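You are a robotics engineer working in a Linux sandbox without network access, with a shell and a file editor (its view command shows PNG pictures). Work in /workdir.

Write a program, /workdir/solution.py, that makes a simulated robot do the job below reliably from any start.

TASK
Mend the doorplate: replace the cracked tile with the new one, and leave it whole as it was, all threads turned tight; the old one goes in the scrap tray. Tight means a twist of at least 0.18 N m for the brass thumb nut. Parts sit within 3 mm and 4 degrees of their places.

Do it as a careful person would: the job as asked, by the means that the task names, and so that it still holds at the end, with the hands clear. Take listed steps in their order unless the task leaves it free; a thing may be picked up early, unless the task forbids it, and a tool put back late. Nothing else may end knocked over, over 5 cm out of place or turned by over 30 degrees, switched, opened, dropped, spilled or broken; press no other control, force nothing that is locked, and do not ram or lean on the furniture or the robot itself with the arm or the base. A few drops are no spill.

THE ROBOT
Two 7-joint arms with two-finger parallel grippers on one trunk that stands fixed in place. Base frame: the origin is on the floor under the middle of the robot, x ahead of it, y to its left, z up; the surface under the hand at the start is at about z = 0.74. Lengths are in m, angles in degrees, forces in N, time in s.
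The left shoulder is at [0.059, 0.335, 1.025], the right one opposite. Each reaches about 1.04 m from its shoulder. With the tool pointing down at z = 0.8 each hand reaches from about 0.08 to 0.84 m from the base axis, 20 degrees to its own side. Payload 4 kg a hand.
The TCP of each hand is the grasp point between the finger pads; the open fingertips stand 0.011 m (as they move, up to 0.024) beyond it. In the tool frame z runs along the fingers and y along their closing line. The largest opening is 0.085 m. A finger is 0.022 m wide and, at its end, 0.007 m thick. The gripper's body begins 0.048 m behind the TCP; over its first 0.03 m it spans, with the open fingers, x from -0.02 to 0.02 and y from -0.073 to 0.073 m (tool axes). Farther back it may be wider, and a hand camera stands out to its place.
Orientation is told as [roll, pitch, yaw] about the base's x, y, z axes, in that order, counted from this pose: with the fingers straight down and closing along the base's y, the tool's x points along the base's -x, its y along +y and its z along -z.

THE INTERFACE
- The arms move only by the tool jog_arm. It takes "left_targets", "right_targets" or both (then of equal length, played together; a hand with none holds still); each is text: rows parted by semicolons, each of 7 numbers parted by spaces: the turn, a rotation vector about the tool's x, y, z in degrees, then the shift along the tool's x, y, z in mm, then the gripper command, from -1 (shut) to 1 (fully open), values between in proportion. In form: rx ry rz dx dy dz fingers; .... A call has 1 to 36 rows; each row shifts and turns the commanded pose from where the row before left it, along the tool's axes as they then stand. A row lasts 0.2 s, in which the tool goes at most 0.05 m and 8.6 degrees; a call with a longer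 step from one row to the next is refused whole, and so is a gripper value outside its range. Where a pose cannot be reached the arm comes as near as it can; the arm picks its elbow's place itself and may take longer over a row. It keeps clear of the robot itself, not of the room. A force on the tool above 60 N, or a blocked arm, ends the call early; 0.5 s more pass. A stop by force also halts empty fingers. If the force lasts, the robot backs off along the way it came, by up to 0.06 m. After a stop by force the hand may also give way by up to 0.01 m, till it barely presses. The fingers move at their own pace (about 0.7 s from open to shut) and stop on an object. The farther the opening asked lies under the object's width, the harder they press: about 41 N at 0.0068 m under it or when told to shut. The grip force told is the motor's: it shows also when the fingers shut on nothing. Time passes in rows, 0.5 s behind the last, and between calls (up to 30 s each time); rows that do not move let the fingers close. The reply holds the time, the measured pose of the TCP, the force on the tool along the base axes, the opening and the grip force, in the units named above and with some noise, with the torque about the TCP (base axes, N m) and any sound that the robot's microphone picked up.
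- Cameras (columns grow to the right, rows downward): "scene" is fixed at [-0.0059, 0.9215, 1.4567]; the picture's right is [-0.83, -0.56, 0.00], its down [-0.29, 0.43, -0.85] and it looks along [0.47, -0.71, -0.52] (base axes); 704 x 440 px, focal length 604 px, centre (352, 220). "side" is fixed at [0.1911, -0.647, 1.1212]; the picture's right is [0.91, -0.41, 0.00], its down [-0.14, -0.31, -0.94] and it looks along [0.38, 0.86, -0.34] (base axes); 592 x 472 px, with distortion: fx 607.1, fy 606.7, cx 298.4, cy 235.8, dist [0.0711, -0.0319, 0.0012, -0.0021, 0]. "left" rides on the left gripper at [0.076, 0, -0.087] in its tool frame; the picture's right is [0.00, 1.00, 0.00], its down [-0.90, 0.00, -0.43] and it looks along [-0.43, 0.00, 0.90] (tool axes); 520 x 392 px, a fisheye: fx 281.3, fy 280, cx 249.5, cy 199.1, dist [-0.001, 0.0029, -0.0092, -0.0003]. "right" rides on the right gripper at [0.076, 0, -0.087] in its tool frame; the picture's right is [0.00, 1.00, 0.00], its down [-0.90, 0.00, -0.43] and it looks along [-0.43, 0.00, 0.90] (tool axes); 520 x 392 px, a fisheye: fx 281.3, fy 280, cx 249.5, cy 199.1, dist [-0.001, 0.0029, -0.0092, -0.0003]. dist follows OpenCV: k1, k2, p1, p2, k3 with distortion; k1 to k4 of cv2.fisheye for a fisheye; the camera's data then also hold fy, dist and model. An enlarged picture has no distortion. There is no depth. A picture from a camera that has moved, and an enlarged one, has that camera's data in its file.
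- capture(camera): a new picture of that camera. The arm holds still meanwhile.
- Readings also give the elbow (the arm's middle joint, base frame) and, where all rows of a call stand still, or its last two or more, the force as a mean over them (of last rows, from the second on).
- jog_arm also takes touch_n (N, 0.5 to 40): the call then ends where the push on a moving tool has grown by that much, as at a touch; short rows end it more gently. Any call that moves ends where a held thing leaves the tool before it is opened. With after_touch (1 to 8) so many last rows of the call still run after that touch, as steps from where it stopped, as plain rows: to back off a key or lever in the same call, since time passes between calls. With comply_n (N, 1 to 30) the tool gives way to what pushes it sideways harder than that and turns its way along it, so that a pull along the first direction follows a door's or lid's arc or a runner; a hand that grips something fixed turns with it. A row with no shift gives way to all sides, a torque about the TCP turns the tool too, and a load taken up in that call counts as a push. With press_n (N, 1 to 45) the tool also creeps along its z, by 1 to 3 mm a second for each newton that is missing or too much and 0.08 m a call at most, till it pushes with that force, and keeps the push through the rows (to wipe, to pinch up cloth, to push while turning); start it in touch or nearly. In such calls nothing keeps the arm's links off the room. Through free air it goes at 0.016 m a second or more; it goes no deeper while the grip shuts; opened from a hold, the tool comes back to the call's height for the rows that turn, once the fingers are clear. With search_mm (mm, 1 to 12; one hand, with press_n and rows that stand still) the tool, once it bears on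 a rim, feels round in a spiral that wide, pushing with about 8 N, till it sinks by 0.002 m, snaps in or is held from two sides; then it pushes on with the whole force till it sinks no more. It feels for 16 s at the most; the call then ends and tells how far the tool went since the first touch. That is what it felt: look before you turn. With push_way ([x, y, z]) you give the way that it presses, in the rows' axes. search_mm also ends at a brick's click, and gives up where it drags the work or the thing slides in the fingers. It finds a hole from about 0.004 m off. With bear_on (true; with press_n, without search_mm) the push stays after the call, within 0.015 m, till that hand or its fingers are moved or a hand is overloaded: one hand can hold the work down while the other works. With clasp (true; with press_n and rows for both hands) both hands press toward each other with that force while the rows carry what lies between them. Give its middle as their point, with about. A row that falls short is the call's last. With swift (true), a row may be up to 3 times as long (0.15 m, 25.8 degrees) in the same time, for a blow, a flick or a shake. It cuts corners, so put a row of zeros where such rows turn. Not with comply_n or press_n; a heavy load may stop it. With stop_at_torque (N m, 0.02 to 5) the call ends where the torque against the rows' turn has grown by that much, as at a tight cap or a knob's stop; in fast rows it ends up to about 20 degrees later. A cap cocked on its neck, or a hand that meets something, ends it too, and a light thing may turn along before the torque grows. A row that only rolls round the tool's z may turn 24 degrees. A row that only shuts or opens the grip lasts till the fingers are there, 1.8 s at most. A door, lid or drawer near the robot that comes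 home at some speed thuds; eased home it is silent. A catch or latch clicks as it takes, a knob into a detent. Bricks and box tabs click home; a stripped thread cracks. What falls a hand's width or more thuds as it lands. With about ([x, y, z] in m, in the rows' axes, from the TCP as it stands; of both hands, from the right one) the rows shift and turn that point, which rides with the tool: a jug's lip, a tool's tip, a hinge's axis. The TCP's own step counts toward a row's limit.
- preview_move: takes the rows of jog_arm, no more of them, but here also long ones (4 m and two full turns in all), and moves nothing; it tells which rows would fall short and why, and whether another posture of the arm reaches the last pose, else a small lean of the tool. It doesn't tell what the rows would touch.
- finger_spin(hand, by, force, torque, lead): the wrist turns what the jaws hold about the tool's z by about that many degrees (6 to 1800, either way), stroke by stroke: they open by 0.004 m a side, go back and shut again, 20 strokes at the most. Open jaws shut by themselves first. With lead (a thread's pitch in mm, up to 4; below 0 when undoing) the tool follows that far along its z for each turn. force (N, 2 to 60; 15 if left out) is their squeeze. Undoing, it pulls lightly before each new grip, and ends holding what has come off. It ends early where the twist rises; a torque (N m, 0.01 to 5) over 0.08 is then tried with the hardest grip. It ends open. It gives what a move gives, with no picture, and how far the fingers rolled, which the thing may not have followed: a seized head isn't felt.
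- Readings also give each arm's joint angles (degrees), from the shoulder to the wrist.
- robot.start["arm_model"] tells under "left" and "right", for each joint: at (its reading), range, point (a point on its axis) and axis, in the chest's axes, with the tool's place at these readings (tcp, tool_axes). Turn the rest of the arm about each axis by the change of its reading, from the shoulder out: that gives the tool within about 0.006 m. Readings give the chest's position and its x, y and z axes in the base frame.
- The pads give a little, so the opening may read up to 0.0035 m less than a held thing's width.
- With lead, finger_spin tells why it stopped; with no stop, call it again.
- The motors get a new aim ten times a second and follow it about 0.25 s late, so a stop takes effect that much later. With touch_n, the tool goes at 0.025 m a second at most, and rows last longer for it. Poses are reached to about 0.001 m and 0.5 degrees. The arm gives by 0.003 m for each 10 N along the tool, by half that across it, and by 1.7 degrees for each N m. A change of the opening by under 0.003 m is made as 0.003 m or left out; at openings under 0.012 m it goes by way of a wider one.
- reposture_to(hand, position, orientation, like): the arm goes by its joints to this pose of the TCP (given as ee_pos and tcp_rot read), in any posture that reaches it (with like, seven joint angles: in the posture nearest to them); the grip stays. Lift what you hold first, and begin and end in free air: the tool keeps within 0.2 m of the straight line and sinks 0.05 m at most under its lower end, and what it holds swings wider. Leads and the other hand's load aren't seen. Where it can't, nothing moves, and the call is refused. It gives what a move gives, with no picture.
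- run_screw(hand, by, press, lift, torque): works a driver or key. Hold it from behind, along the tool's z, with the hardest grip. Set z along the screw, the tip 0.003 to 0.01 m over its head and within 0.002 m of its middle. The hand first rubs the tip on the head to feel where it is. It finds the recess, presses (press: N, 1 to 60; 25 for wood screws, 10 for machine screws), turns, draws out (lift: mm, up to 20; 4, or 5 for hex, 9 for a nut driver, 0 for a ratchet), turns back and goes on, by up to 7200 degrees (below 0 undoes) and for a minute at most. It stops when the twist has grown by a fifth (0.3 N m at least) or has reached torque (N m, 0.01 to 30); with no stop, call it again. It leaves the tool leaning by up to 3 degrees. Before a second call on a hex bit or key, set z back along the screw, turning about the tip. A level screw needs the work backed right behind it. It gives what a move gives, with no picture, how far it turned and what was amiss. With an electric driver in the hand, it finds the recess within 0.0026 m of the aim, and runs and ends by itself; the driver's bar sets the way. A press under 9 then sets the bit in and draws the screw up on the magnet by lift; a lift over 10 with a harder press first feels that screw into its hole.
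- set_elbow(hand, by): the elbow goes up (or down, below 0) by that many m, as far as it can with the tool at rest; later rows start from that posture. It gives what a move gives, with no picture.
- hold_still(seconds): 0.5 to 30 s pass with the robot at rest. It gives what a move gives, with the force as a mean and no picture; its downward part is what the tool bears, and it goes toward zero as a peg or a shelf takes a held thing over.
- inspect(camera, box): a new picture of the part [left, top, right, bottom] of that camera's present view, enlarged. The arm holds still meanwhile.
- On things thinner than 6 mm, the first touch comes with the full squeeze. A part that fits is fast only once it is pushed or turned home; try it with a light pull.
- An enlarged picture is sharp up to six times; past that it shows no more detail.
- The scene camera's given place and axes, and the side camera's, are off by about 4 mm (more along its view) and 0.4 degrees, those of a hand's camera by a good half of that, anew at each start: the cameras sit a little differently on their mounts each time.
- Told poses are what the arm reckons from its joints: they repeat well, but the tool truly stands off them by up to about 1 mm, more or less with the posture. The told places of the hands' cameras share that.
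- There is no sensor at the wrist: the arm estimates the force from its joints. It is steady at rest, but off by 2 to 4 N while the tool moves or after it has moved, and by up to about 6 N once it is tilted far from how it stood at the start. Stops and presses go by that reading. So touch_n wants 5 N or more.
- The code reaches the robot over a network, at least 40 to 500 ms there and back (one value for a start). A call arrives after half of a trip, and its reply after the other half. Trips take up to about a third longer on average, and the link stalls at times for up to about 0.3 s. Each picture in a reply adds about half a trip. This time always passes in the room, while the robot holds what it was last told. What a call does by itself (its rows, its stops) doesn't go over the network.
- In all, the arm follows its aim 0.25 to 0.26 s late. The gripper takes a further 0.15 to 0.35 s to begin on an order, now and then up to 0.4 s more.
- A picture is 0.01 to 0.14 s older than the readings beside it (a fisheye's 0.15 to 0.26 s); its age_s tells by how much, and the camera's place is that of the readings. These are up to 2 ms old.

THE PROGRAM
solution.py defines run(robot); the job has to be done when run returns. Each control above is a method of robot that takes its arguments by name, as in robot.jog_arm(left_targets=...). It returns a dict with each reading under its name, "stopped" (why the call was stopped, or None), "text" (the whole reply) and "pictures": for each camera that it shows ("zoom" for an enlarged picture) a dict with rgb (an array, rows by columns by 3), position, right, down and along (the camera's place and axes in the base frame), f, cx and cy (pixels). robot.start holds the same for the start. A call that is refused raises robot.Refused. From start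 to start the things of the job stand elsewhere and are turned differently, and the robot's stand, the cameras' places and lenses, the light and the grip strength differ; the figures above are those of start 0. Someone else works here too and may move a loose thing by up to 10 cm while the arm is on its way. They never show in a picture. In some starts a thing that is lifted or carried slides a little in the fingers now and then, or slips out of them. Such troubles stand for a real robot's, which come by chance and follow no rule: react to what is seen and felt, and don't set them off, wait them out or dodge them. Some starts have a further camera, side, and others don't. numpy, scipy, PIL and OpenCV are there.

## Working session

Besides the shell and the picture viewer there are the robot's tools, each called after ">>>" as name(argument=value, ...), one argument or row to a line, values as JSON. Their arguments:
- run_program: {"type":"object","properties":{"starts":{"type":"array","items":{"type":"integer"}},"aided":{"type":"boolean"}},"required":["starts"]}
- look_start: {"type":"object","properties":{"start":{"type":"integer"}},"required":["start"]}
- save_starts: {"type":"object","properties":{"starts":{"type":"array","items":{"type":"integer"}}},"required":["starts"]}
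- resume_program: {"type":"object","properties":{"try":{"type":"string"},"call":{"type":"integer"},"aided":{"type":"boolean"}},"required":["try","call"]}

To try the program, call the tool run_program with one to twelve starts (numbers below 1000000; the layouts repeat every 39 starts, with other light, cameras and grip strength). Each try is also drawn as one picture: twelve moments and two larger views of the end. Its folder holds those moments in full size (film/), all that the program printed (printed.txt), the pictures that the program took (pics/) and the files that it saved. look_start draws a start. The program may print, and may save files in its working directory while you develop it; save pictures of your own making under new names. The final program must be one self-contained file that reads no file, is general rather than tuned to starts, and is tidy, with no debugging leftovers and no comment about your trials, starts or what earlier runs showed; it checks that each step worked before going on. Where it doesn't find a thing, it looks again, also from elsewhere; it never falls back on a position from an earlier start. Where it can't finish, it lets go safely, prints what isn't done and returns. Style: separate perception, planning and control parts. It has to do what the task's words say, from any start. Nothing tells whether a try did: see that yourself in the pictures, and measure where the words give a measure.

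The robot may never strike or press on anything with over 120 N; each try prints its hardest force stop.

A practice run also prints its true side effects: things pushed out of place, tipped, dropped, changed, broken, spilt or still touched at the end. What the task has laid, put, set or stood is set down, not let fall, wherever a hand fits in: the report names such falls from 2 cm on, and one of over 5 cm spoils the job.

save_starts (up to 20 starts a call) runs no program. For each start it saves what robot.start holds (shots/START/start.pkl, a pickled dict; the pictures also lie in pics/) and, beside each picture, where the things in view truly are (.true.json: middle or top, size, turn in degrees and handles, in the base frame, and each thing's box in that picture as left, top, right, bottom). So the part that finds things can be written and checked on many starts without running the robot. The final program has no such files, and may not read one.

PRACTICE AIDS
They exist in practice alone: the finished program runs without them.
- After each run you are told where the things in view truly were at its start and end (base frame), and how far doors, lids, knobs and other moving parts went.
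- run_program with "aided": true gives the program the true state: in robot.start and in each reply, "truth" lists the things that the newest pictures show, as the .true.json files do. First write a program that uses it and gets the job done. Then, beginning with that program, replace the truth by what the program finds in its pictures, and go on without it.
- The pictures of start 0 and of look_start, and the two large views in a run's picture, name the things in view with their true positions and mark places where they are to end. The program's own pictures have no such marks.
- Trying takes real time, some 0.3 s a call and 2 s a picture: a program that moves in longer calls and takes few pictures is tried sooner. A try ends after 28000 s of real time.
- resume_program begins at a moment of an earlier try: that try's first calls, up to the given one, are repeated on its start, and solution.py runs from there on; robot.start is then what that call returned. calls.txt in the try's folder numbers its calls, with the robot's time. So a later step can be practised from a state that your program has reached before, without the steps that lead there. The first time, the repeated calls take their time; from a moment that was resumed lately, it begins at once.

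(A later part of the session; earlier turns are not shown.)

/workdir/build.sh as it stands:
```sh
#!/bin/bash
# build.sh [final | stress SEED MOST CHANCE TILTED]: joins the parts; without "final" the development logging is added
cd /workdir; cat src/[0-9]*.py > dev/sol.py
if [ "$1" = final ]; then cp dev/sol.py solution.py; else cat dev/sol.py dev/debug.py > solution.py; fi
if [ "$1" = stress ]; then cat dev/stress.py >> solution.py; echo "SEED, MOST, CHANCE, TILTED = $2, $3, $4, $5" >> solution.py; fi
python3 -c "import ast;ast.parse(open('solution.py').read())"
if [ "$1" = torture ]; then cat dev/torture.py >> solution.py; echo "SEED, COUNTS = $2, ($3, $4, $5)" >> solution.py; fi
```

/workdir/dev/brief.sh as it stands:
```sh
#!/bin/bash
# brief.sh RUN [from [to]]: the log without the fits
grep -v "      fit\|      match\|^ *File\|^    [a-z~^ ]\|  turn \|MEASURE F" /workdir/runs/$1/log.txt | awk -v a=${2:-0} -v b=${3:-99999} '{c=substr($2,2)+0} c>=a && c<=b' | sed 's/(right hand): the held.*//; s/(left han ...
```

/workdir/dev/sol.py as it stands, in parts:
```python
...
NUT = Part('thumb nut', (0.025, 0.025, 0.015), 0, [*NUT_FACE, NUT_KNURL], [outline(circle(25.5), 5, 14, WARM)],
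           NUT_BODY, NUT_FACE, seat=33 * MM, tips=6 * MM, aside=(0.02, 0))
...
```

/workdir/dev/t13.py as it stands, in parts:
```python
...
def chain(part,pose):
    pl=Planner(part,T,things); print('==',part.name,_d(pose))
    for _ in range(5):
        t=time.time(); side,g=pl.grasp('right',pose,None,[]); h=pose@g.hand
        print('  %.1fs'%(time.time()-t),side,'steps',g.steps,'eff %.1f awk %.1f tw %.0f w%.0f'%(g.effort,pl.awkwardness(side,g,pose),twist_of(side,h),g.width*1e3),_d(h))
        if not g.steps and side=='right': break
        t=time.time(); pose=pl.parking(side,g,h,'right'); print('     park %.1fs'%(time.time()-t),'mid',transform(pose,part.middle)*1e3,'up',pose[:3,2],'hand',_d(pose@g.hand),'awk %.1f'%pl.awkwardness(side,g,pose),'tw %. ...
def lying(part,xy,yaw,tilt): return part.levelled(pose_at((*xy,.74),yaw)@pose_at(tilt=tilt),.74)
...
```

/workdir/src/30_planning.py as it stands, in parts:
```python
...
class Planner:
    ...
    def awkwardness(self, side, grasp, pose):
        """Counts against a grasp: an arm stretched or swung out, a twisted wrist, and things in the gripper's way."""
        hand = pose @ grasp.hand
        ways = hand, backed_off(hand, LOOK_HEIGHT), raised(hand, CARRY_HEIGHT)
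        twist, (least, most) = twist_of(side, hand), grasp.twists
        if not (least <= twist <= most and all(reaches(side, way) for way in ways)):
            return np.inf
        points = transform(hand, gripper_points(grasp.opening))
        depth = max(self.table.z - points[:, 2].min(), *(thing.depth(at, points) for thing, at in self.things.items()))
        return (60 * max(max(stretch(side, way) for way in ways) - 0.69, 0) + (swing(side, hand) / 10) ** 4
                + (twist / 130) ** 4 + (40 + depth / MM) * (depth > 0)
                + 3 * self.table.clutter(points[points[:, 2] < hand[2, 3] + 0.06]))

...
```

```bash
cd /workdir && sed -i 's|(swing(side, hand) / 10) \*\* 4|(swing(side, hand) / 13) ** 4|' src/30_planning.py && ./build.sh torture 1 4 4 4 && cat >> dev/t13.py <<'EOF'
for xy in ((.45,.15),(.4,.25),(.45,-.33),(.7,-.3),(.33,-.05)): chain(NUT,lying(NUT,xy,0,(0,180)))
EOF
python3 dev/t13.py 2>&1 | cut -c1-150
```

```text
== thumb nut [420.   0. 740.] y0.0 t[-0.  0.]
  0.1s right steps 0 eff 0.0 awk 0.0 tw 2 w25 [420.    0.  770.1] y-135.0 t[-0.  0.]
== thumb nut [487. -60. 740.] y0.0 t[-0.  0.]
  0.1s right steps 0 eff 0.0 awk 0.0 tw 33 w25 [487.  -60.  770.1] y180.0 t[-0.  0.]
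== thumb nut [420.   -0.  752.5] y0.0 t[ 0. 90.]
  0.0s right steps 2 eff 0.0 awk 0.0 tw 42 w25 [427.5  -0.  769.1] y180.0 t[0. 0.]
     park 0.1s mid [418.   -2.  752.5] up [ 0.7 -0.7  0. ] hand [418.   -2.  769.1] y135.0 t[-0. -0.] awk 0.2 tw 88
  0.0s right steps 1 eff 0.0 awk 0.3 tw 95 w25 [432.5 -16.5 764.8] y-45.0 t[38.9 38.9]
     park 0.1s mid [418.   -2.  747.5] up [0. 0. 1.] hand [409.3   6.7 768. ] y-45.0 t[-24.7 -24.7] awk 0.3 tw 91
  0.1s right steps 0 eff 0.0 awk 0.0 tw 2 w25 [418.   -2.  770.1] y-135.0 t[-0.  0.]
== thumb nut [420.   -0.  752.5] y45.0 t[-63.6  63.6]
  0.0s left steps 1 eff 0.0 awk 0.3 tw 95 w25 [439.8  19.8 764.8] y45.0 t[-38.9  38.9]
     park 0.1s mid [418.   -2.  747.5] up [-0.  0.  1.] hand [409.3 -10.7 768. ] y45.0 t[ 24.7 -24.7] awk 0.3 tw 90
  0.1s right steps 0 eff 0.0 awk 0.0 tw 2 w25 [418.   -2.  770.1] y-135.0 t[-0. -0.]
== thumb nut [420.    0.  752.5] y90.0 t[-90.   0.]
  0.0s right steps 2 eff 0.0 awk 0.0 tw 43 w15 [420.    7.5 769.5] y180.0 t[-0.  0.]
     park 0.1s mid [418.   -2.  752.5] up [-0.9  0.5  0. ] hand [418.   -2.  769.5] y-120.0 t[-0. -0.] awk 0.0 tw 17
  0.0s right steps 1 eff 0.0 awk 0.1 tw 75 w25 [400.2   8.3 764.8] y150.0 t[-27.5 -47.6]
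     park 0.1s mid [430.   -2.  747.5] up [-0. -0.  1.] hand [440.7  -8.2 768. ] y150.0 t[17.5 30.3] awk 0.1 tw 71
  0.1s right steps 0 eff 0.0 awk 0.0 tw 18 w25 [430.   -2.  770.1] y-120.0 t[ 0. -0.]
== thumb nut [420.    0.  752.5] y-180.0 t[ -0. -90.]
  0.0s right steps 2 eff 0.0 awk 0.0 tw 43 w25 [412.5   0.  769.1] y180.0 t[-0.  0.]
     park 0.1s mid [418.   -2.  752.5] up [-1.   0.3  0. ] hand [418.   -2.  769.1] y165.0 t[0. 0.] awk 0.0 tw 58
  0.0s right steps 1 eff 0.0 awk 0.1 tw 60 w25 [398.2   3.3 764.8] y165.0 t[-14.2 -53.1]
     park 0.1s mid [430.   -2.  747.5] up [-0. -0.  1.] hand [441.9  -5.2 768. ] y165.0 t[ 9.1 33.8] awk 0.0 tw 56
  0.1s right steps 0 eff 0.0 awk 0.0 tw 12 w25 [430.   -2.  770.1] y-150.0 t[ 0. -0.]
== thumb nut [420.    0.  752.5] y-90.0 t[90. -0.]
  0.0s right steps 2 eff 0.0 awk 0.0 tw 42 w15 [420.   -7.5 769.5] y180.0 t[-0.  0.]
     park 0.1s mid [418.   -2.  752.5] up [ 0.3 -1.   0. ] hand [418.   -2.  769.5] y-165.0 t[-0. -0.] awk 0.0 tw 28
  0.0s right steps 1 eff 0.0 awk 0.1 tw 64 w25 [423.3 -21.8 764.8] y-75.0 t[53.1 14.2]
     park 0.1s mid [418.   10.  747.5] up [0. 0. 1.] hand [409.3  18.7 768. ] y-45.0 t[-24.7 -24.7] awk 0.2 tw 90
  0.1s right steps 0 eff 0.0 awk 0.0 tw 1 w25 [418.   10.  770.1] y-135.0 t[-0.  0.]
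== thumb nut [420.   0. 755.] y180.0 t[-0. -0.]
  0.1s right steps 2 eff 0.0 awk 0.1 tw 64 w25 [424.  -15.  764.8] y-75.0 t[53.1 14.2]
     park 0.1s mid [418.  -14.  752.5] up [ 0.5 -0.9 -0. ] hand [409.3   1.  768. ] y-60.0 t[-30.3 -17.5] awk 0.1 tw 76
  0.0s right steps 1 eff 0.0 awk 0.1 tw 81 w25 [428.3 -31.8 764.8] y-60.0 t[47.6 27.5]
     park 0.1s mid [418.  -14.  747.5] up [0. 0. 1.] hand [411.8  -3.3 768. ] y-60.0 t[-30.3 -17.5] awk 0.1 tw 77
  0.1s right steps 0 eff 0.0 awk 0.0 tw 3 w25 [418.  -14.  770.1] y-135.0 t[-0.  0.]
== new tile [420.   0. 753.] y-160.0 t[ 0. -0.]
  0.1s right steps 2 eff 0.0 awk 0.1 tw 68 w44 [424.  -11.1 763.7] y-70.0 t[51.7 18.8]
     park 0.1s mid [418.  -2. 765.] up [ 0.6 -0.8 -0. ] hand [408.1  12.1 776.8] y-55.0 t[-28.7 -20.1] awk 0.1 tw 80
  0.1s right steps 1 eff 0.0 awk 0.2 tw 84 w44 [429.4 -18.3 770.1] y-55.0 t[45.1 31.5]
     park 0.1s mid [418.   -2.  746.5] up [0. 0. 1.] hand [415.1   2.2 766.4] y-55.0 t[-28.7 -20.1] awk 0.2 tw 82
  0.1s right steps 0 eff 0.0 awk 0.0 tw 8 w50 [418.   -2.  767.1] y-145.0 t[-0.  0.]
== new tile [ 930. -100.  740.] y20.0 t[-0.  0.]
  0.1s right steps 1 eff 11.5 awk 0.1 tw 5 w50 [ 923.3 -102.4  765.2] y-160.0 t[ 15.4 -42.3]
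     park 1.4s mid [ 718.  -158.   746.5] up [0. 0. 1.] hand [ 711.3 -160.4  765.2] y-160.0 t[ 15.4 -42.3] awk 0.0 tw 5
  0.1s right steps 0 eff 0.0 awk 0.0 tw 5 w50 [ 718.  -158.   767.1] y-160.0 t[-0.  0.]
== new tile [500. 450. 740.] y20.0 t[-0.  0.]
  0.1s left steps 0 eff 0.0 awk 1.6 tw 5 w50 [500.  450.  767.1] y-160.0 t[-0.  0.]
     park 0.9s mid [430.  238.  746.5] up [0. 0. 1.] hand [430.  238.  767.1] y-160.0 t[-0.  0.] awk 0.0 tw 35
  0.1s right steps 0 eff 0.0 awk 0.1 tw 37 w50 [430.  238.  767.1] y-160.0 t[-0.  0.]
== new tile [476. -60. 740.] y-80.0 t[-0.  0.]
  0.1s right steps 1 eff 0.0 awk 0.0 tw 23 w44 [476.  -60.  768.1] y-170.0 t[-0.  0.]
     park 0.1s mid [442.  -62.  746.5] up [0. 0. 1.] hand [442.  -62.  768.1] y-170.0 t[-0.  0.] awk 0.0 tw 25
  0.1s right steps 0 eff 0.0 awk 0.1 tw 65 w50 [442.  -62.  767.1] y-80.0 t[-0.  0.]
== tile frame [468. -60. 740.] y-80.0 t[-0.  0.]
  0.1s right steps 1 eff 2.0 awk 0.0 tw 21 w11 [472.3 -84.1 766. ] y-170.0 t[-0.  0.]
     park 0.2s mid [442. -62. 744.] up [0. 0. 1.] hand [446.3 -86.1 766. ] y-170.0 t[-0.  0.] awk 0.0 tw 23
  0.1s right steps 0 eff 0.0 awk 0.1 tw 65 w58 [442. -62. 761.] y-80.0 t[-0.  0.]
== thumb nut [450. 150. 755.] y180.0 t[-0. -0.]
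  0.1s right steps 2 eff 0.0 awk 0.0 tw 55 w25 [454.  135.  764.8] y-75.0 t[53.1 14.2]
     park 0.3s mid [418.   94.  752.5] up [-1.   0.3 -0. ] hand [434.7  89.5 768. ] y165.0 t[ 9.1 33.8] awk 0.1 tw 63
  0.0s right steps 1 eff 0.0 awk 0.1 tw 67 w25 [398.2  99.3 764.8] y165.0 t[-14.2 -53.1]
     park 0.1s mid [418.   94.  747.5] up [-0. -0.  1.] hand [429.9  90.8 768. ] y165.0 t[ 9.1 33.8] awk 0.1 tw 64
  0.1s right steps 0 eff 0.0 awk 0.0 tw 5 w25 [418.   94.  770.1] y-135.0 t[ 0. -0.]
== thumb nut [400. 250. 755.] y180.0 t[-0. -0.]
  0.1s right steps 2 eff 0.0 awk 0.0 tw 61 w25 [407.8 236.6 764.8] y-60.0 t[47.6 27.5]
     park 0.7s mid [406.   70.  752.5] up [ 0.9 -0.5 -0. ] hand [391.   78.7 768. ] y-30.0 t[-17.5 -30.3] awk 0.5 tw 99
  0.0s right steps 1 eff 0.0 awk 0.4 tw 103 w25 [423.8  59.7 764.8] y-30.0 t[27.5 47.6]
     park 0.1s mid [406.   70.  747.5] up [0. 0. 1.] hand [395.3  76.2 768. ] y-30.0 t[-17.5 -30.3] awk 0.5 tw 99
  0.1s right steps 0 eff 0.0 awk 0.0 tw 4 w25 [406.   70.  770.1] y-135.0 t[-0.  0.]
== thumb nut [ 450. -330.  755.] y180.0 t[-0. -0.]
  0.1s right steps 2 eff 0.0 awk 0.1 tw 63 w25 [ 442.2 -316.6  764.8] y120.0 t[-47.6 -27.5]
     park 0.3s mid [ 466.  -278.   752.5] up [-0.5  0.9 -0. ] hand [ 474.7 -293.   768. ] y120.0 t[30.3 17.5] awk 0.9 tw 66
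  0.0s right steps 1 eff 0.0 awk 0.1 tw 71 w25 [ 455.7 -260.2  764.8] y120.0 t[-47.6 -27.5]
     park 0.4s mid [ 466.  -278.   747.5] up [-0. -0.  1.] hand [ 472.2 -288.7  768. ] y120.0 t[30.3 17.5] awk 0.8 tw 66
  0.1s right steps 0 eff 0.0 awk 0.0 tw 7 w25 [ 466.  -278.   770.1] y-165.0 t[ 0. -0.]
== thumb nut [ 700. -300.  755.] y180.0 t[-0. -0.]
  0.1s right steps 2 eff 0.0 awk 0.1 tw 64 w25 [ 692.2 -286.6  764.8] y120.0 t[-47.6 -27.5]
     park 0.2s mid [ 670.  -278.   752.5] up [-0.3  1.  -0. ] hand [ 674.5 -294.7  768. ] y105.0 t[33.8  9.1] awk 0.7 tw 79
  0.0s right steps 1 eff 0.0 awk 0.2 tw 82 w25 [ 664.7 -258.2  764.8] y105.0 t[-53.1 -14.2]
     park 0.2s mid [ 670.  -278.   747.5] up [-0. -0.  1.] hand [ 673.2 -289.9  768. ] y105.0 t[33.8  9.1] awk 0.6 tw 79
  0.1s right steps 0 eff 0.0 awk 0.0 tw 5 w25 [ 670.  -278.   770.1] y180.0 t[ 0. -0.]
== thumb nut [330. -50. 755.] y180.0 t[-0. -0.]
  0.1s right steps 2 eff 0.0 awk 0.1 tw 61 w25 [334.  -65.  764.8] y-75.0 t[53.1 14.2]
     park 0.1s mid [394.  -50.  752.5] up [ 0.3 -1.  -0. ] hand [389.5 -33.3 768. ] y-75.0 t[-33.8  -9.1] awk 0.1 tw 63
  0.0s right steps 1 eff 0.0 awk 0.1 tw 67 w25 [399.3 -69.8 764.8] y-75.0 t[53.1 14.2]
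     park 0.1s mid [406.  -38.  747.5] up [0. 0. 1.] hand [402.8 -26.1 768. ] y-75.0 t[-33.8  -9.1] awk 0.1 tw 63
  0.1s right steps 0 eff 0.0 awk 0.0 tw 11 w25 [406.  -38.  770.1] y-150.0 t[-0.  0.]
```

>>> run_program(
  starts=[18,17,0,8,11,16,6,3,13,21,38,24],
  aided=true,
)

```text
start 18: the program ran to its end; ended at 1972 s after 1006 calls; force stops 0; side effects: none; picture: runs/027_start18/film.png
truly, at the start (base frame, m): doorplate back middle [0.579, -0.13, 0.762], turned -96.0 degrees; new tile middle [0.564, -0.358, 0.752], turned -139.0 degrees; number five tile middle [0.584, -0.081, 0.758], turned -96.0 degrees; number three tile middle [0.574, -0.179, 0.758], turned -96.0 degrees; tile frame middle [0.579, -0.13, 0.769], turned -96.0 degrees; brass thumb nut middle [0.589, -0.04, 0.78], turned -96.0 degrees; brass thumb nut middle [0.569, -0.221, 0.78], turned -96.0 degrees; cracked tile middle [0.579, -0.13, 0.758], turned -96.0 degrees; scrap tray top [0.648, 0.133, 0.744], turned -104.0 degrees; scrap tray middle [0.648, 0.133, 0.752], turned -104.0 degrees; tile board middle [0.673, -0.447, 0.748], turned -90.0 degrees; doorplate leaflet middle [0.893, -0.049, 0.873], turned -80.0 degrees
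truly, at the end (base frame, m): doorplate back middle [0.579, -0.131, 0.762], turned -94.0 degrees; new tile middle [0.68, -0.16, 0.746], turned -89.0 degrees; number five tile middle [0.583, -0.082, 0.758], turned -94.0 degrees; number three tile middle [0.575, -0.18, 0.758], turned -94.0 degrees; tile frame middle [0.411, -0.128, 0.744], turned -91.0 degrees; brass thumb nut middle [0.494, -0.032, 0.747], turned -68.0 degrees; brass thumb nut middle [0.482, -0.189, 0.747], turned 174.0 degrees; cracked tile middle [0.647, 0.131, 0.75], turned -94.0 degrees; scrap tray top [0.648, 0.133, 0.744], turned -104.0 degrees
Stopped because the new tile is nowhere to be seen. Not done: tile drops.
sim 1972 s, real 2714 s

start 17: the program ran to its end; ended at 446 s after 246 calls; force stops 0; side effects: none; picture: runs/027_start17/film.png
truly, at the start (base frame, m): doorplate back middle [0.542, 0.039, 0.762], turned -134.0 degrees; new tile middle [0.624, -0.214, 0.754], turned 76.0 degrees; number five tile middle [0.576, 0.075, 0.758], turned -134.0 degrees; number three tile middle [0.508, 0.004, 0.758], turned -134.0 degrees; tile frame middle [0.542, 0.039, 0.769], turned -134.0 degrees; brass thumb nut middle [0.605, 0.105, 0.78], turned -134.0 degrees; brass thumb nut middle [0.478, -0.026, 0.78], turned -134.0 degrees; cracked tile middle [0.542, 0.039, 0.758], turned -134.0 degrees; scrap tray top [0.667, 0.311, 0.744], turned -81.0 degrees; tile board middle [0.673, -0.297, 0.748], turned -90.0 degrees; scrap tray middle [0.667, 0.311, 0.752], turned -81.0 degrees; doorplate leaflet middle [0.857, 0.077, 0.873], turned -86.0 degrees
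truly, at the end (base frame, m): doorplate back middle [0.542, 0.039, 0.762], turned -134.0 degrees; new tile middle [0.624, -0.214, 0.754], turned 76.0 degrees; number five tile middle [0.576, 0.074, 0.758], turned -134.0 degrees; number three tile middle [0.508, 0.004, 0.758], turned -134.0 degrees; tile frame middle [0.542, 0.039, 0.769], turned -134.0 degrees; brass thumb nut middle [0.534, 0.182, 0.752], turned -22.0 degrees; brass thumb nut middle [0.478, -0.026, 0.78], turned -134.0 degrees; cracked tile middle [0.542, 0.039, 0.758], turned -134.0 degrees; scrap tray top [0.667, 0.311, 0.744], turned -81.0 degrees; green plaque middle [0.221, -0.7, 0.957], turned -180.0 degrees; scrap tray middle [0.667, 0.311, 0.752], turned -81.0 degrees; tile board middle [0.673, -0.297, 0.748], turned -90.0 degrees
Stopped because there is no free place for the left thumb nut. Not done: nut drops, taking off the right thumb nut, taking off the frame, frame drops, putting the cracked tile in the scrap tray, tile drops.
sim 446 s, real 758 s

start 0: the program ran to its end; ended at 940 s after 454 calls; force stops 0; side effects: none; picture: runs/027_start0/film.png
truly, at the start (base frame, m): doorplate back middle [0.53, 0.012, 0.762], turned -91.0 degrees; new tile middle [0.483, -0.213, 0.752], turned -20.0 degrees; number five tile middle [0.53, 0.061, 0.758], turned -91.0 degrees; number three tile middle [0.529, -0.037, 0.758], turned -91.0 degrees; tile frame middle [0.53, 0.012, 0.769], turned -91.0 degrees; brass thumb nut middle [0.531, 0.103, 0.78], turned -91.0 degrees; brass thumb nut middle [0.528, -0.079, 0.78], turned -91.0 degrees; cracked tile middle [0.53, 0.012, 0.758], turned -91.0 degrees; scrap tray top [0.561, 0.283, 0.744], turned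 -79.0 degrees; scrap tray middle [0.561, 0.283, 0.752], turned -79.0 degrees; tile board middle [0.584, -0.306, 0.748], turned -93.0 degrees; doorplate leaflet middle [0.794, 0.101, 0.873], turned -86.0 degrees
truly, at the end (base frame, m): doorplate back middle [0.531, 0.012, 0.762], turned -90.0 degrees; new tile middle [0.483, -0.213, 0.752], turned -20.0 degrees; number five tile middle [0.531, 0.06, 0.758], turned -90.0 degrees; number three tile middle [0.531, -0.037, 0.758], turned -90.0 degrees; tile frame middle [0.531, 0.011, 0.769], turned -90.0 degrees; brass thumb nut middle [0.432, 0.123, 0.752], turned -60.0 degrees; brass thumb nut middle [0.531, -0.08, 0.78], turned -90.0 degrees; cracked tile middle [0.531, 0.012, 0.758], turned -90.0 degrees; scrap tray top [0.561, 0.283, 0.744], turned -79.0 degrees; scrap tray middle [0.561, 0.283, 0.752], turned -79.0 degrees; tile board middle [0.584, -0.306, 0.748], turned -93.0 degrees; green plaque middle [0.121, -0.7, 0.957], turned -180.0 degrees
Stopped because there is no free place for the left thumb nut. Not done: nut drops, taking off the right thumb nut, taking off the frame, frame drops, putting the cracked tile in the scrap tray, tile drops.
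sim 940 s, real 1330 s

start 8: the program ran to its end; ended at 1479 s after 930 calls; force stops 0; side effects: none; picture: runs/027_start8/film.png
truly, at the start (base frame, m): doorplate back middle [0.568, -0.002, 0.762], turned -92.0 degrees; new tile middle [0.651, -0.203, 0.754], turned 51.0 degrees; number five tile middle [0.569, 0.047, 0.758], turned -92.0 degrees; number three tile middle [0.566, -0.051, 0.758], turned -92.0 degrees; tile frame middle [0.568, -0.002, 0.769], turned -92.0 degrees; brass thumb nut middle [0.571, 0.089, 0.78], turned -92.0 degrees; brass thumb nut middle [0.565, -0.093, 0.78], turned -92.0 degrees; cracked tile middle [0.568, -0.002, 0.758], turned -92.0 degrees; scrap tray top [0.635, 0.268, 0.744], turned -84.0 degrees; scrap tray middle [0.635, 0.268, 0.752], turned -84.0 degrees; tile board middle [0.673, -0.347, 0.748], turned -90.0 degrees; doorplate leaflet middle [0.879, 0.04, 0.873], turned -93.0 degrees
truly, at the end (base frame, m): doorplate back middle [0.567, 0.0, 0.762], turned -91.0 degrees; new tile middle [0.473, 0.19, 0.762], turned 72.0 degrees; number five tile middle [0.568, 0.05, 0.758], turned -90.0 degrees; number three tile middle [0.567, -0.049, 0.758], turned -91.0 degrees; tile frame middle [0.411, 0.046, 0.744], turned -80.0 degrees; brass thumb nut middle [0.482, 0.081, 0.747], turned 118.0 degrees; brass thumb nut middle [0.471, -0.097, 0.747], turned 178.0 degrees; cracked tile middle [0.636, 0.267, 0.75], turned -91.0 degrees; scrap tray top [0.635, 0.268, 0.744], turned -84.0 degrees; scrap tray middle [0.635, 0.268, 0.752], turned -84.0 degrees; green plaque middle [0.221, -0.75, 0.957], turned -180.0 degrees; tile board middle [0.673, -0.347, 0.748], turned -90.0 degrees
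Stopped because there is no free place for the new tile. Not done: tile drops.
sim 1479 s, real 2179 s

start 11: the program ran to its end; ended at 1324 s after 799 calls; force stops 0; side effects: none; picture: runs/027_start11/film.png
truly, at the start (base frame, m): doorplate back middle [0.418, -0.077, 0.762], turned -101.0 degrees; new tile middle [0.591, -0.362, 0.754], turned 96.0 degrees; number five tile middle [0.428, -0.029, 0.758], turned -101.0 degrees; number three tile middle [0.409, -0.125, 0.758], turned -101.0 degrees; tile frame middle [0.418, -0.077, 0.769], turned -101.0 degrees; brass thumb nut middle [0.436, 0.012, 0.78], turned -101.0 degrees; brass thumb nut middle [0.4, -0.166, 0.78], turned -101.0 degrees; cracked tile middle [0.418, -0.077, 0.758], turned -101.0 degrees; scrap tray top [0.561, 0.177, 0.744], turned -103.0 degrees; tile board middle [0.573, -0.397, 0.748], turned -90.0 degrees; scrap tray middle [0.561, 0.177, 0.752], turned -103.0 degrees; doorplate leaflet middle [0.769, -0.012, 0.873], turned -96.0 degrees
truly, at the end (base frame, m): doorplate back middle [0.418, -0.075, 0.762], turned -98.0 degrees; new tile middle [0.527, -0.089, 0.746], turned -94.0 degrees; number five tile middle [0.425, -0.026, 0.758], turned -98.0 degrees; number three tile middle [0.411, -0.123, 0.758], turned -98.0 degrees; tile frame middle [0.395, -0.365, 0.744], turned -86.0 degrees; brass thumb nut middle [0.538, -0.006, 0.747], turned -2.0 degrees; brass thumb nut middle [0.31, -0.16, 0.747], turned 168.0 degrees; cracked tile middle [0.561, 0.176, 0.75], turned -98.0 degrees; scrap tray top [0.561, 0.177, 0.744], turned -103.0 degrees; tile board middle [0.573, -0.397, 0.748], turned -90.0 degrees; scrap tray middle [0.561,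 0.177, 0.752], turned -103.0 degrees
The doorplate is mended.
sim 1324 s, real 1909 s

start 16: the program ran to its end; ended at 2386 s after 1488 calls; force stops 0; side effects: none; picture: runs/027_start16/film.png
truly, at the start (base frame, m): doorplate back middle [0.577, -0.007, 0.762], turned -79.0 degrees; new tile middle [0.576, -0.294, 0.754], turned -147.0 degrees; number five tile middle [0.568, 0.041, 0.758], turned -79.0 degrees; number three tile middle [0.586, -0.055, 0.758], turned -79.0 degrees; tile frame middle [0.577, -0.007, 0.769], turned -79.0 degrees; brass thumb nut middle [0.56, 0.083, 0.78], turned -79.0 degrees; brass thumb nut middle [0.594, -0.096, 0.78], turned -79.0 degrees; cracked tile middle [0.577, -0.007, 0.758], turned -79.0 degrees; scrap tray top [0.607, 0.231, 0.744], turned -93.0 degrees; scrap tray middle [0.607, 0.231, 0.752], turned -93.0 degrees; doorplate leaflet middle [0.797, 0.054, 0.873], turned -86.0 degrees; tile board middle [0.617, -0.367, 0.748], turned -90.0 degrees
truly, at the end (base frame, m): doorplate back middle [0.576, -0.006, 0.762], turned -77.0 degrees; new tile middle [0.445, -0.152, 0.746], turned -72.0 degrees; number five tile middle [0.565, 0.043, 0.758], turned -77.0 degrees; number three tile middle [0.587, -0.054, 0.758], turned -77.0 degrees; tile frame middle [0.421, 0.017, 0.744], turned -62.0 degrees; brass thumb nut middle [0.468, 0.078, 0.747], turned -55.0 degrees; brass thumb nut middle [0.504, -0.115, 0.747], turned -169.0 degrees; cracked tile middle [0.608, 0.23, 0.75], turned -77.0 degrees; scrap tray top [0.607, 0.231, 0.744], turned -93.0 degrees; tile board middle [0.617, -0.367, 0.748], turned -90.0 degrees; scrap tray middle [0.607, 0.231, 0.752], turned -93.0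 degrees; green plaque middle [0.171, -0.75, 0.957], turned -180.0 degrees
The doorplate is mended.
sim 2386 s, real 3590 s

start 6: the program ran to its end; ended at 1548 s after 814 calls; force stops 0; side effects: none; picture: runs/027_start6/film.png
truly, at the start (base frame, m): doorplate back middle [0.451, -0.029, 0.762], turned -120.0 degrees; new tile middle [0.551, -0.299, 0.754], turned 174.0 degrees; number five tile middle [0.475, 0.013, 0.758], turned -120.0 degrees; number three tile middle [0.426, -0.072, 0.758], turned -120.0 degrees; tile frame middle [0.451, -0.029, 0.769], turned -120.0 degrees; brass thumb nut middle [0.496, 0.05, 0.78], turned -120.0 degrees; brass thumb nut middle [0.405, -0.108, 0.78], turned -120.0 degrees; cracked tile middle [0.451, -0.029, 0.758], turned -120.0 degrees; scrap tray top [0.564, 0.251, 0.744], turned -97.0 degrees; scrap tray middle [0.564, 0.251, 0.752], turned -97.0 degrees; doorplate leaflet middle [0.759, 0.051, 0.873], turned -96.0 degrees; tile board middle [0.548, -0.352, 0.748], turned -87.0 degrees
truly, at the end (base frame, m): doorplate back middle [0.449, -0.028, 0.762], turned -118.0 degrees; new tile middle [0.547, -0.064, 0.746], turned -118.0 degrees; number five tile middle [0.472, 0.016, 0.758], turned -119.0 degrees; number three tile middle [0.426, -0.071, 0.758], turned -118.0 degrees; tile frame middle [0.331, 0.079, 0.744], turned -108.0 degrees; brass thumb nut middle [0.426, 0.128, 0.747], turned 43.0 degrees; brass thumb nut middle [0.318, -0.076, 0.747], turned 151.0 degrees; cracked tile middle [0.564, 0.249, 0.75], turned -117.0 degrees; scrap tray top [0.564, 0.251, 0.744], turned -97.0 degrees; tile board middle [0.548, -0.352, 0.748], turned -87.0 degrees; scrap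 tray middle [0.564, 0.251, 0.752], turned -97.0 degrees
The doorplate is mended.
sim 1548 s, real 2106 s

start 3: the program ran to its end; ended at 1682 s after 946 calls; force stops 0; side effects: none; picture: runs/027_start3/film.png
truly, at the start (base frame, m): doorplate back middle [0.382, -0.074, 0.762], turned -93.0 degrees; new tile middle [0.519, -0.264, 0.753], turned -25.0 degrees; number five tile middle [0.385, -0.025, 0.758], turned -93.0 degrees; number three tile middle [0.38, -0.123, 0.758], turned -93.0 degrees; tile frame middle [0.382, -0.074, 0.769], turned -93.0 degrees; brass thumb nut middle [0.387, 0.017, 0.78], turned -93.0 degrees; brass thumb nut middle [0.378, -0.165, 0.78], turned -93.0 degrees; cracked tile middle [0.382, -0.074, 0.758], turned -93.0 degrees; scrap tray top [0.535, 0.197, 0.744], turned -74.0 degrees; scrap tray middle [0.535, 0.197, 0.752], turned -74.0 degrees; tile board middle [0.499, -0.408, 0.748], turned -97.0 degrees; doorplate leaflet middle [0.785, -0.032, 0.873], turned -84.0 degrees
truly, at the end (base frame, m): doorplate back middle [0.38, -0.073, 0.762], turned -88.0 degrees; new tile middle [0.383, 0.129, 0.746], turned -81.0 degrees; number five tile middle [0.378, -0.023, 0.758], turned -88.0 degrees; number three tile middle [0.382, -0.122, 0.758], turned -88.0 degrees; tile frame middle [0.563, -0.086, 0.744], turned -96.0 degrees; brass thumb nut middle [0.478, 0.009, 0.747], turned 176.0 degrees; brass thumb nut middle [0.478, -0.122, 0.747], turned 179.0 degrees; cracked tile middle [0.537, 0.195, 0.75], turned -88.0 degrees; scrap tray top [0.536, 0.197, 0.744], turned -75.0 degrees; tile board middle [0.499, -0.408, 0.748], turned -97.0 degrees; scrap tray middle [0.536, 0.197,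 0.752], turned -75.0 degrees
The doorplate is mended.
sim 1682 s, real 2424 s

start 13: the program ran to its end; ended at 1557 s after 825 calls; force stops 0; side effects: none; picture: runs/027_start13/film.png
truly, at the start (base frame, m): doorplate back middle [0.519, -0.077, 0.762], turned -113.0 degrees; new tile middle [0.489, -0.31, 0.754], turned -3.0 degrees; number five tile middle [0.538, -0.032, 0.758], turned -113.0 degrees; number three tile middle [0.5, -0.122, 0.758], turned -113.0 degrees; tile frame middle [0.519, -0.077, 0.769], turned -113.0 degrees; brass thumb nut middle [0.555, 0.007, 0.78], turned -113.0 degrees; brass thumb nut middle [0.484, -0.161, 0.78], turned -113.0 degrees; cracked tile middle [0.519, -0.077, 0.758], turned -113.0 degrees; scrap tray top [0.557, 0.188, 0.744], turned -71.0 degrees; scrap tray middle [0.557, 0.188, 0.752], turned -71.0 degrees; tile board middle [0.531, -0.437, 0.748], turned -103.0 degrees; doorplate leaflet middle [0.748, -0.006, 0.873], turned -89.0 degrees
truly, at the end (base frame, m): doorplate back middle [0.518, -0.076, 0.762], turned -111.0 degrees; new tile middle [0.58, -0.209, 0.746], turned -110.0 degrees; number five tile middle [0.535, -0.03, 0.758], turned -111.0 degrees; number three tile middle [0.5, -0.122, 0.758], turned -111.0 degrees; tile frame middle [0.339, -0.172, 0.744], turned -71.0 degrees; brass thumb nut middle [0.327, 0.007, 0.747], turned 162.0 degrees; brass thumb nut middle [0.398, -0.124, 0.747], turned 159.0 degrees; cracked tile middle [0.557, 0.189, 0.75], turned -110.0 degrees; scrap tray top [0.557, 0.188, 0.744], turned -71.0 degrees; tile board middle [0.531, -0.437, 0.748], turned -103.0 degrees; scrap tray middle [0.557, 0.188, 0.752], turned -71.0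 degrees
The doorplate is mended.
sim 1557 s, real 2232 s

start 21: the program ran to its end; ended at 837 s after 427 calls; force stops 0; side effects: none; picture: runs/027_start21/film.png
truly, at the start (base frame, m): doorplate back middle [0.398, -0.084, 0.762], turned -81.0 degrees; new tile middle [0.478, -0.349, 0.754], turned 33.0 degrees; number five tile middle [0.391, -0.036, 0.758], turned -81.0 degrees; number three tile middle [0.406, -0.133, 0.758], turned -81.0 degrees; tile frame middle [0.398, -0.084, 0.769], turned -81.0 degrees; brass thumb nut middle [0.385, 0.006, 0.78], turned -81.0 degrees; brass thumb nut middle [0.412, -0.174, 0.78], turned -81.0 degrees; cracked tile middle [0.398, -0.084, 0.758], turned -81.0 degrees; scrap tray top [0.543, 0.185, 0.744], turned -84.0 degrees; scrap tray middle [0.543, 0.185, 0.752], turned -84.0 degrees; doorplate leaflet middle [0.746, -0.004, 0.873], turned -93.0 degrees; tile board middle [0.564, -0.413, 0.748], turned -100.0 degrees
truly, at the end (base frame, m): doorplate back middle [0.398, -0.084, 0.762], turned -79.0 degrees; new tile middle [0.478, -0.349, 0.754], turned 33.0 degrees; number five tile middle [0.389, -0.035, 0.758], turned -79.0 degrees; number three tile middle [0.408, -0.132, 0.758], turned -79.0 degrees; tile frame middle [0.399, -0.084, 0.769], turned -79.0 degrees; brass thumb nut middle [0.482, 0.001, 0.747], turned -17.0 degrees; brass thumb nut middle [0.507, -0.145, 0.747], turned -171.0 degrees; cracked tile middle [0.398, -0.084, 0.758], turned -79.0 degrees; scrap tray top [0.543, 0.185, 0.744], turned -84.0 degrees; tile board middle [0.564, -0.413, 0.748], turned -100.0 degrees; scrap tray middle [0.543, 0.185, 0.752], turned -84.0 degrees
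Stopped because there is no free place for the tile frame. Not done: taking off the frame, frame drops, putting the cracked tile in the scrap tray, tile drops.
sim 837 s, real 1346 s

start 38: the program ran to its end; ended at 397 s after 231 calls; force stops 0; side effects: pressed on rack with the arm or base; picture: runs/027_start38/film.png
truly, at the start (base frame, m): doorplate back middle [0.527, -0.037, 0.762], turned -53.0 degrees; new tile middle [0.574, -0.295, 0.753], turned 177.0 degrees; number five tile middle [0.498, 0.002, 0.758], turned -53.0 degrees; number three tile middle [0.556, -0.077, 0.758], turned -53.0 degrees; tile frame middle [0.527, -0.037, 0.769], turned -53.0 degrees; brass thumb nut middle [0.473, 0.036, 0.78], turned -53.0 degrees; brass thumb nut middle [0.581, -0.11, 0.78], turned -53.0 degrees; cracked tile middle [0.527, -0.037, 0.758], turned -53.0 degrees; scrap tray top [0.656, 0.258, 0.744], turned -101.0 degrees; tile board middle [0.673, -0.347, 0.748], turned -90.0 degrees; scrap tray middle [0.656, 0.258, 0.752], turned -101.0 degrees; doorplate leaflet middle [0.885, 0.06, 0.873], turned -82.0 degrees
truly, at the end (base frame, m): doorplate back middle [0.528, -0.037, 0.762], turned -53.0 degrees; new tile middle [0.574, -0.295, 0.753], turned 177.0 degrees; number five tile middle [0.498, 0.002, 0.758], turned -52.0 degrees; number three tile middle [0.558, -0.076, 0.758], turned -53.0 degrees; tile frame middle [0.528, -0.037, 0.769], turned -53.0 degrees; brass thumb nut middle [0.485, 0.045, 0.781], turned -130.0 degrees; brass thumb nut middle [0.584, -0.109, 0.78], turned -52.0 degrees; cracked tile middle [0.528, -0.037, 0.758], turned -53.0 degrees; scrap tray top [0.656, 0.258, 0.744], turned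 -101.0 degrees; scrap tray middle [0.656, 0.258, 0.752], turned -101.0 degrees; tile board middle [0.673, -0.347, 0.748], turned -90.0 degrees
Stopped because the left thumb nut could not be brought to its place. Not done: nut drops, taking off the right thumb nut, taking off the frame, frame drops, putting the cracked tile in the scrap tray, tile drops.
sim 396 s, real 597 s

start 24: the program ran to its end; ended at 1697 s after 836 calls; force stops 0; side effects: none; picture: runs/027_start24/film.png
truly, at the start (base frame, m): doorplate back middle [0.722, -0.082, 0.762], turned -50.0 degrees; new tile middle [0.902, -0.196, 0.754], turned 121.0 degrees; number five tile middle [0.69, -0.045, 0.758], turned -50.0 degrees; number three tile middle [0.753, -0.12, 0.758], turned -50.0 degrees; tile frame middle [0.722, -0.082, 0.769], turned -50.0 degrees; brass thumb nut middle [0.664, -0.012, 0.78], turned -50.0 degrees; brass thumb nut middle [0.78, -0.152, 0.78], turned -50.0 degrees; cracked tile middle [0.722, -0.082, 0.758], turned -50.0 degrees; scrap tray top [0.592, 0.181, 0.744], turned -17.0 degrees; scrap tray middle [0.592, 0.181, 0.752], turned -17.0 degrees
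truly, at the end (base frame, m): doorplate back middle [0.66, -0.104, 0.762], turned -49.0 degrees; new tile middle [0.567, -0.178, 0.746], turned -25.0 degrees; number five tile middle [0.628, -0.067, 0.758], turned -49.0 degrees; number three tile middle [0.692, -0.142, 0.758], turned -49.0 degrees; tile frame middle [0.446, 0.015, 0.744], turned -64.0 degrees; brass thumb nut middle [0.541, -0.106, 0.747], turned 73.0 degrees; brass thumb nut middle [0.624, -0.203, 0.747], turned -157.0 degrees; cracked tile middle [0.593, 0.179, 0.75], turned -49.0 degrees; scrap tray top [0.592, 0.181, 0.744], turned -17.0 degrees; scrap tray middle [0.592, 0.181, 0.752], turned -17.0 degrees
The doorplate is mended.
sim 1696 s, real 2272 s
```

```bash
cd /workdir && for s in 21 17 0 8; do echo "=== $s"; dev/brief.sh 027_start$s | grep -v "^$" | tail -14 | head -11; done
```

```text
=== 21
 788.6 c399 hold [ -1.3 0.4 -30.3] y0.0 t[0.2 0.3]
 795.0 c401 feel right short 6.2 xy[ 0.6 -0.5] F[ 0. -0.5 1.6] w23.9 touch j[ 11 46 -18 98 21 40 36]
 799.8 c406 see right thumb nut mid [ 506.1 -144.5 746.9] low 739.4 foot y-103.3 TRUTH brass t err [-0.9 0.5 -0.1] tilt 0
 799.8 c406 == taking off the frame [399.6 -83. 739.4] y-80.6
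 803.1 c409 GRASP tile frame right steps 0 effort 0.0 awk 0.1 twist 64 w58 hand [397.7 -83.6 785.4] y-79.0
 806.2 c412 see tile frame mid [397.7 -83.4 768.5] low 764.5 foot y-79.0 TRUTH tile fr err [-0.3 0.6 -0.5] tilt 0
 811.5 c414 feel right short 0.1 xy[-0.1 -0.6] F[1.7 0. 0.6] w68.0 j[ 19 40 -24 111 26 35 41]
 813.3 c415 shut tile frame w58.0 f42 [397.8 -83.9 786.1] y-79.3 t[0.3 0.3]
 815.2 c416 Traceback (most recent call last):
<run_path>.Trouble: there is no free place for the tile frame
 821.0 c418 feel right short 25.1 xy[ 0.5 -0.6] F[-0.3 -1.5 0.1] w58.0 touch j[ 19 40 -24 110 26 35 41]
=== 17
 373.2 c210 RECOVERED from: the left thumb nut was dropped for practice
 373.2 c210 GRASP left thumb nut left steps 2 effort 0.0 awk 0.6 twist 80 w25 hand [567.4 182.3 765.6] y82.9 t[-54.6 6.8]
 389.6 c213 rest right j[ -5 -4 -3 121 0 64 2]
 408.0 c226 see left thumb nut mid [564.6 166.9 748.3] low 740.8 up[ -0. 0. -10.] foot y-82.1 TRUTH brass t err [-1.4 -0.1 1.3] tilt 180
 415.4 c230 feel left short 0.4 xy[-0.6 -1.1] F[1.4 0.5 0.2] w35.6 j[-40 82 -60 82 11 51 100]
 417.2 c231 shut left thumb nut w26.0 f39 [566.4 181.6 766. ] y82.6 t[-54.7 6.8]
 419.5 c232 Traceback (most recent call last):
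<run_path>.Trouble: there is no free place for the left thumb nut
 424.4 c235 rest right j[ -5 -4 -3 121 0 64 2]
 424.4 c235 parking mid [529.6 183. 752. ] low 739.5 up[3.8 9.2 0. ] foot y-112.3 t[0. 0.] hand [523. 166.9 767.5] y67.7 t[ 32.4 -13.3]
 433.1 c238 feel left short 6.0 xy[-0.6 -0.5] F[ 1. -2.5 3.1] w26.0 touch j[ 32 54 -12 92 51 60 35]
=== 0
 864.1 c415 RECOVERED from: the right hand was stopped: stopped in row 1 
 864.1 c415 GRASP left thumb nut left steps 2 effort 0.0 awk 0.1 twist 62 w25 hand [431.9 108.3 766. ] y-149.5 t[ 27.9 -47.4]
 867.3 c418 rest right j[ -4 -4 -3 121 0 64 2]
 892.7 c431 see left thumb nut mid [438.8 120.3 748.6] low 741.1 up[ -0. 0. -10.] foot y-14.5
 901.6 c435 feel left short -0.4 xy[-0.7 0.2] F[ 0.7 -0.6 -0.7] w35.6 j[ 90 62 33 120 60 29 -160]
 903.6 c436 shut left thumb nut w24.4 f40 [424.5 112.4 765.8] y-149.6 t[ 27.8 -47.4]
 906.3 c437 Traceback (most recent call last):
<run_path>.Trouble: there is no free place for the left thumb nut
 911.4 c440 rest right j[ -4 -4 -3 121 0 63 2]
 911.4 c440 parking mid [433.3 120.3 752.2] low 739.7 up[-8.6 -5.1 0. ] foot y30.4 t[0. 0.] hand [448.3 129.1 767.7] y-149.6 t[-17.7 30.2]
 925.7 c446 feel left short 8.4 xy[0.7 0.7] F[-0.8 0.6 1.4] w24.4 touch j[ -8 62 -37 83 7 66 -53]
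=== 8
1392.8 c874 see new tile mid [669.1 -49. 747.9] low 739.7 up[ 0.2 0.7 -10. ] foot y71.8 t[ 4.1 -1.3] TRUTH new til err [-0.9 -1. 1.9] tilt 180
1392.8 c874 GRASP new tile left steps 2 effort 0.0 awk 1.4 twist 77 w50 hand [672.2 -39.8 765.3] y71.8 t[-48.1 15.9]
1403.5 c880 see new tile mid [668.6 -49.2 747.9] low 739.7 up[ 0.2 0.7 -10. ] foot y71.6 t[ 4.1 -1.3] TRUTH new til err [-1.4 -1.2 1.9] tilt 180
1409.8 c884 feel left short -0.4 xy[-0.5 -1. ] F[ 3.3 -0.5 1.8] w60.1 j[ 0 89 -56 32 7 72 96]
1411.1 c885 shut new tile w50.0 f26 [671.2 -40.7 766. ] y71.9 t[-48.5 16. ]
1413.5 c886 Traceback (most recent call last):
<run_path>.Trouble: there is no free place for the new tile
1416.7 c889 rest right j[ -6 -4 -4 121 0 64 2]
1416.7 c889 parking mid [472.1 190.4 761.7] low 739.7 up[ 3.1 9.5 -0. ] foot y-108.1 t[-0. -0.] hand [467. 174.6 772.7] y71.9 t[ 33.3 -10.9]
1425.3 c892 feel left short 5.3 xy[-0.4 -1. ] F[2.2 0.4 0.6] w50.0 touch j[ 34 51 -14 100 50 60 27]
1438.2 c900 rest left j[ -8 -4 -5 121 0 64 2]
```

```bash
cd /workdir && dev/brief.sh 027_start38 | sed -n 12,60p
```

```text
 200.4 c82 feel right short 7.0 xy[ 0.4 -0.5] F[-0.3 -0.6 2.7] w24.1 touch j[ 24 72 -56 54 55 76 36]
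 206.0 c87 see left thumb nut mid [539.5 105.9 747.7] low 740.2 foot y-75.6 TRUTH brass t err [ 0.5 -0.1 0.7] tilt 0
 206.0 c87 == nut drops [527.7 -36.5 740.2] y-53.2
 206.0 c87 GRASP left thumb nut right steps 0 effort 0.0 awk 0.0 twist 17 w25 hand [539.5 105.9 770.3] y-120.6
 209.8 c90 see left thumb nut mid [539.4 105.8 747.8] low 740.3 foot y-75.6 TRUTH brass t err [ 0.4 -0.2 0.8] tilt 0
 215.8 c92 feel right short 0.0 xy[-1.2 0.2] F[ 0. -0.5 0.3] w35.7 j[ 25 70 -49 55 48 72 -6]
 217.8 c93 shut left thumb nut w24.1 f22 [538.2 106. 770.5] y-120.6 t[0.1 0.2]
 224.3 c97 FORCED DROP left thumb nut [489. 47.8 794.9] y-62.8 t[-0.1 0.1]
 244.9 c110 TRI 1 from mid [487.2 48. 752.7] low 739.1 up[-7.8 -6. 1.9] foot y37.8 t[-6.6 8.5] TRUTH brass t err [ 2.2 3. -28.3] tilt 0
 244.9 c110 see left thumb nut mid [482.1 53.6 772.8] low 759.8 up[ 5.6 -8.3 0.7] foot y123.8 t[-3.2 -2.1] TRUTH brass t err [-2.9 8.6 -8.2] tilt 0
 244.9 c110 RECOVERED from: the left thumb nut was dropped for practice
 244.9 c110 GRASP left thumb nut right steps 1 effort 0.0 awk 43.8 twist 83 w25 hand [493. 37.3 786.5] y-56.2 t[42.5 28.5]
 265.3 c116 stopped: stopped in row 10 (right hand): the arm was blocked (upper arm on something outside); the commanded pose is now the measured one
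 266.5 c117 BLOCKED the right hand was stopped: stopped in row 10 (right hand): the arm was blocked (upper arm on something outside); the commanded pose is now the measur
 269.5 c119 stopped: stopped in row 2 (right hand): the arm was blocked (forearm on something outside); the commanded pose is now the measured one
 270.8 c120 BLOCKED the right hand was stopped: stopped in row 2 (right hand): the arm was blocked (forearm on something outside); the commanded pose is now the measured 
 273.3 c122 stopped: stopped in row 2 (right hand): the arm was blocked (upper arm on something outside); the commanded pose is now the measured one
 274.5 c123 BLOCKED the right hand was stopped: stopped in row 2 (right hand): the arm was blocked (upper arm on something outside); the commanded pose is now the measure
 277.3 c125 stopped: stopped in row 2 (right hand): the arm was blocked (forearm on something outside); the commanded pose is now the measured one
 278.6 c126 BLOCKED the right hand was stopped: stopped in row 2 (right hand): the arm was blocked (forearm on something outside); the commanded pose is now the measured 
 281.4 c128 stopped: stopped in row 2 (right hand): the arm was blocked (upper arm on something outside); the commanded pose is now the measured one
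 282.6 c129 BLOCKED the right hand was stopped: stopped in row 2 (right hand): the arm was blocked (upper arm on something outside); the commanded pose is now the measure
 285.4 c131 stopped: stopped in row 2 (right hand): the arm was blocked (forearm on something outside); the commanded pose is now the measured one
 286.7 c132 BLOCKED the right hand was stopped: stopped in row 2 (right hand): the arm was blocked (forearm on something outside); the commanded pose is now the measured 
 289.9 c134 stopped: stopped in row 3 (right hand): the arm was blocked (forearm on something outside); the commanded pose is now the measured one
 291.1 c135 BLOCKED the right hand was stopped: stopped in row 3 (right hand): the arm was blocked (forearm on something outside); the commanded pose is now the measured 
 293.3 c137 stopped: stopped in row 2 (right hand): the arm was blocked; the commanded pose is now the measured one
 294.5 c138 BLOCKED the right hand was stopped: stopped in row 2 (right hand): the arm was blocked; the commanded pose is now the measured one ('j[ -55 56 -116 118 44 91 
 296.5 c140 stopped: stopped in row 2 (right hand): the arm was blocked (forearm on something outside); the commanded pose is now the measured one
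 297.8 c141 BLOCKED the right hand was stopped: stopped in row 2 (right hand): the arm was blocked (forearm on something outside); the commanded pose is now the measured 
 299.8 c143 stopped: stopped in row 2 (right hand): the arm was blocked (forearm on something outside); the commanded pose is now the measured one
 301.0 c144 BLOCKED the right hand was stopped: stopped in row 2 (right hand): the arm was blocked (forearm on something outside); the commanded pose is now the measured 
 303.0 c146 stopped: stopped in row 2 (right hand): the arm was blocked (forearm on something outside); the commanded pose is now the measured one
 304.3 c147 BLOCKED the right hand was stopped: stopped in row 2 (right hand): the arm was blocked (forearm on something outside); the commanded pose is now the measured 
 306.3 c149 stopped: stopped in row 2 (right hand): the arm was blocked (forearm on something outside); the commanded pose is now the measured one
 307.5 c150 BLOCKED the right hand was stopped: stopped in row 2 (right hand): the arm was blocked (forearm on something outside); the commanded pose is now the measured 
 309.5 c152 stopped: stopped in row 2 (right hand): the arm was blocked (forearm on something outside); the commanded pose is now the measured one
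 310.7 c153 BLOCKED the right hand was stopped: stopped in row 2 (right hand): the arm was blocked (forearm on something outside); the commanded pose is now the measured 
 312.8 c155 stopped: stopped in row 2 (right hand): the arm was blocked (forearm on something outside); the commanded pose is now the measured one
 314.0 c156 BLOCKED the right hand was stopped: stopped in row 2 (right hand): the arm was blocked (forearm on something outside); the commanded pose is now the measured 
 316.0 c158 stopped: stopped in row 2 (right hand): the arm was blocked (forearm on something outside); the commanded pose is now the measured one
 317.2 c159 BLOCKED the right hand was stopped: stopped in row 2 (right hand): the arm was blocked (forearm on something outside); the commanded pose is now the measured 
 319.2 c161 stopped: stopped in row 2 (right hand): the arm was blocked (forearm on something outside); the commanded pose is now the measured one
 320.5 c162 BLOCKED the right hand was stopped: stopped in row 2 (right hand): the arm was blocked (forearm on something outside); the commanded pose is now the measured 
 322.5 c164 stopped: stopped in row 2 (right hand): the arm was blocked (forearm on something outside); the commanded pose is now the measured one
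 323.8 c165 BLOCKED the right hand was stopped: stopped in row 2 (right hand): the arm was blocked (forearm on something outside); the commanded pose is now the measured 
 325.8 c167 stopped: stopped in row 2 (right hand): the arm was blocked (forearm on something outside); the commanded pose is now the measured one
 327.0 c168 BLOCKED the right hand was stopped: stopped in row 2 (right hand): the arm was blocked (forearm on something outside); the commanded pose is now the measured 
 329.0 c170 stopped: stopped in row 1 (right hand): the arm was blocked (forearm on something outside); the commanded pose is now the measured one
```

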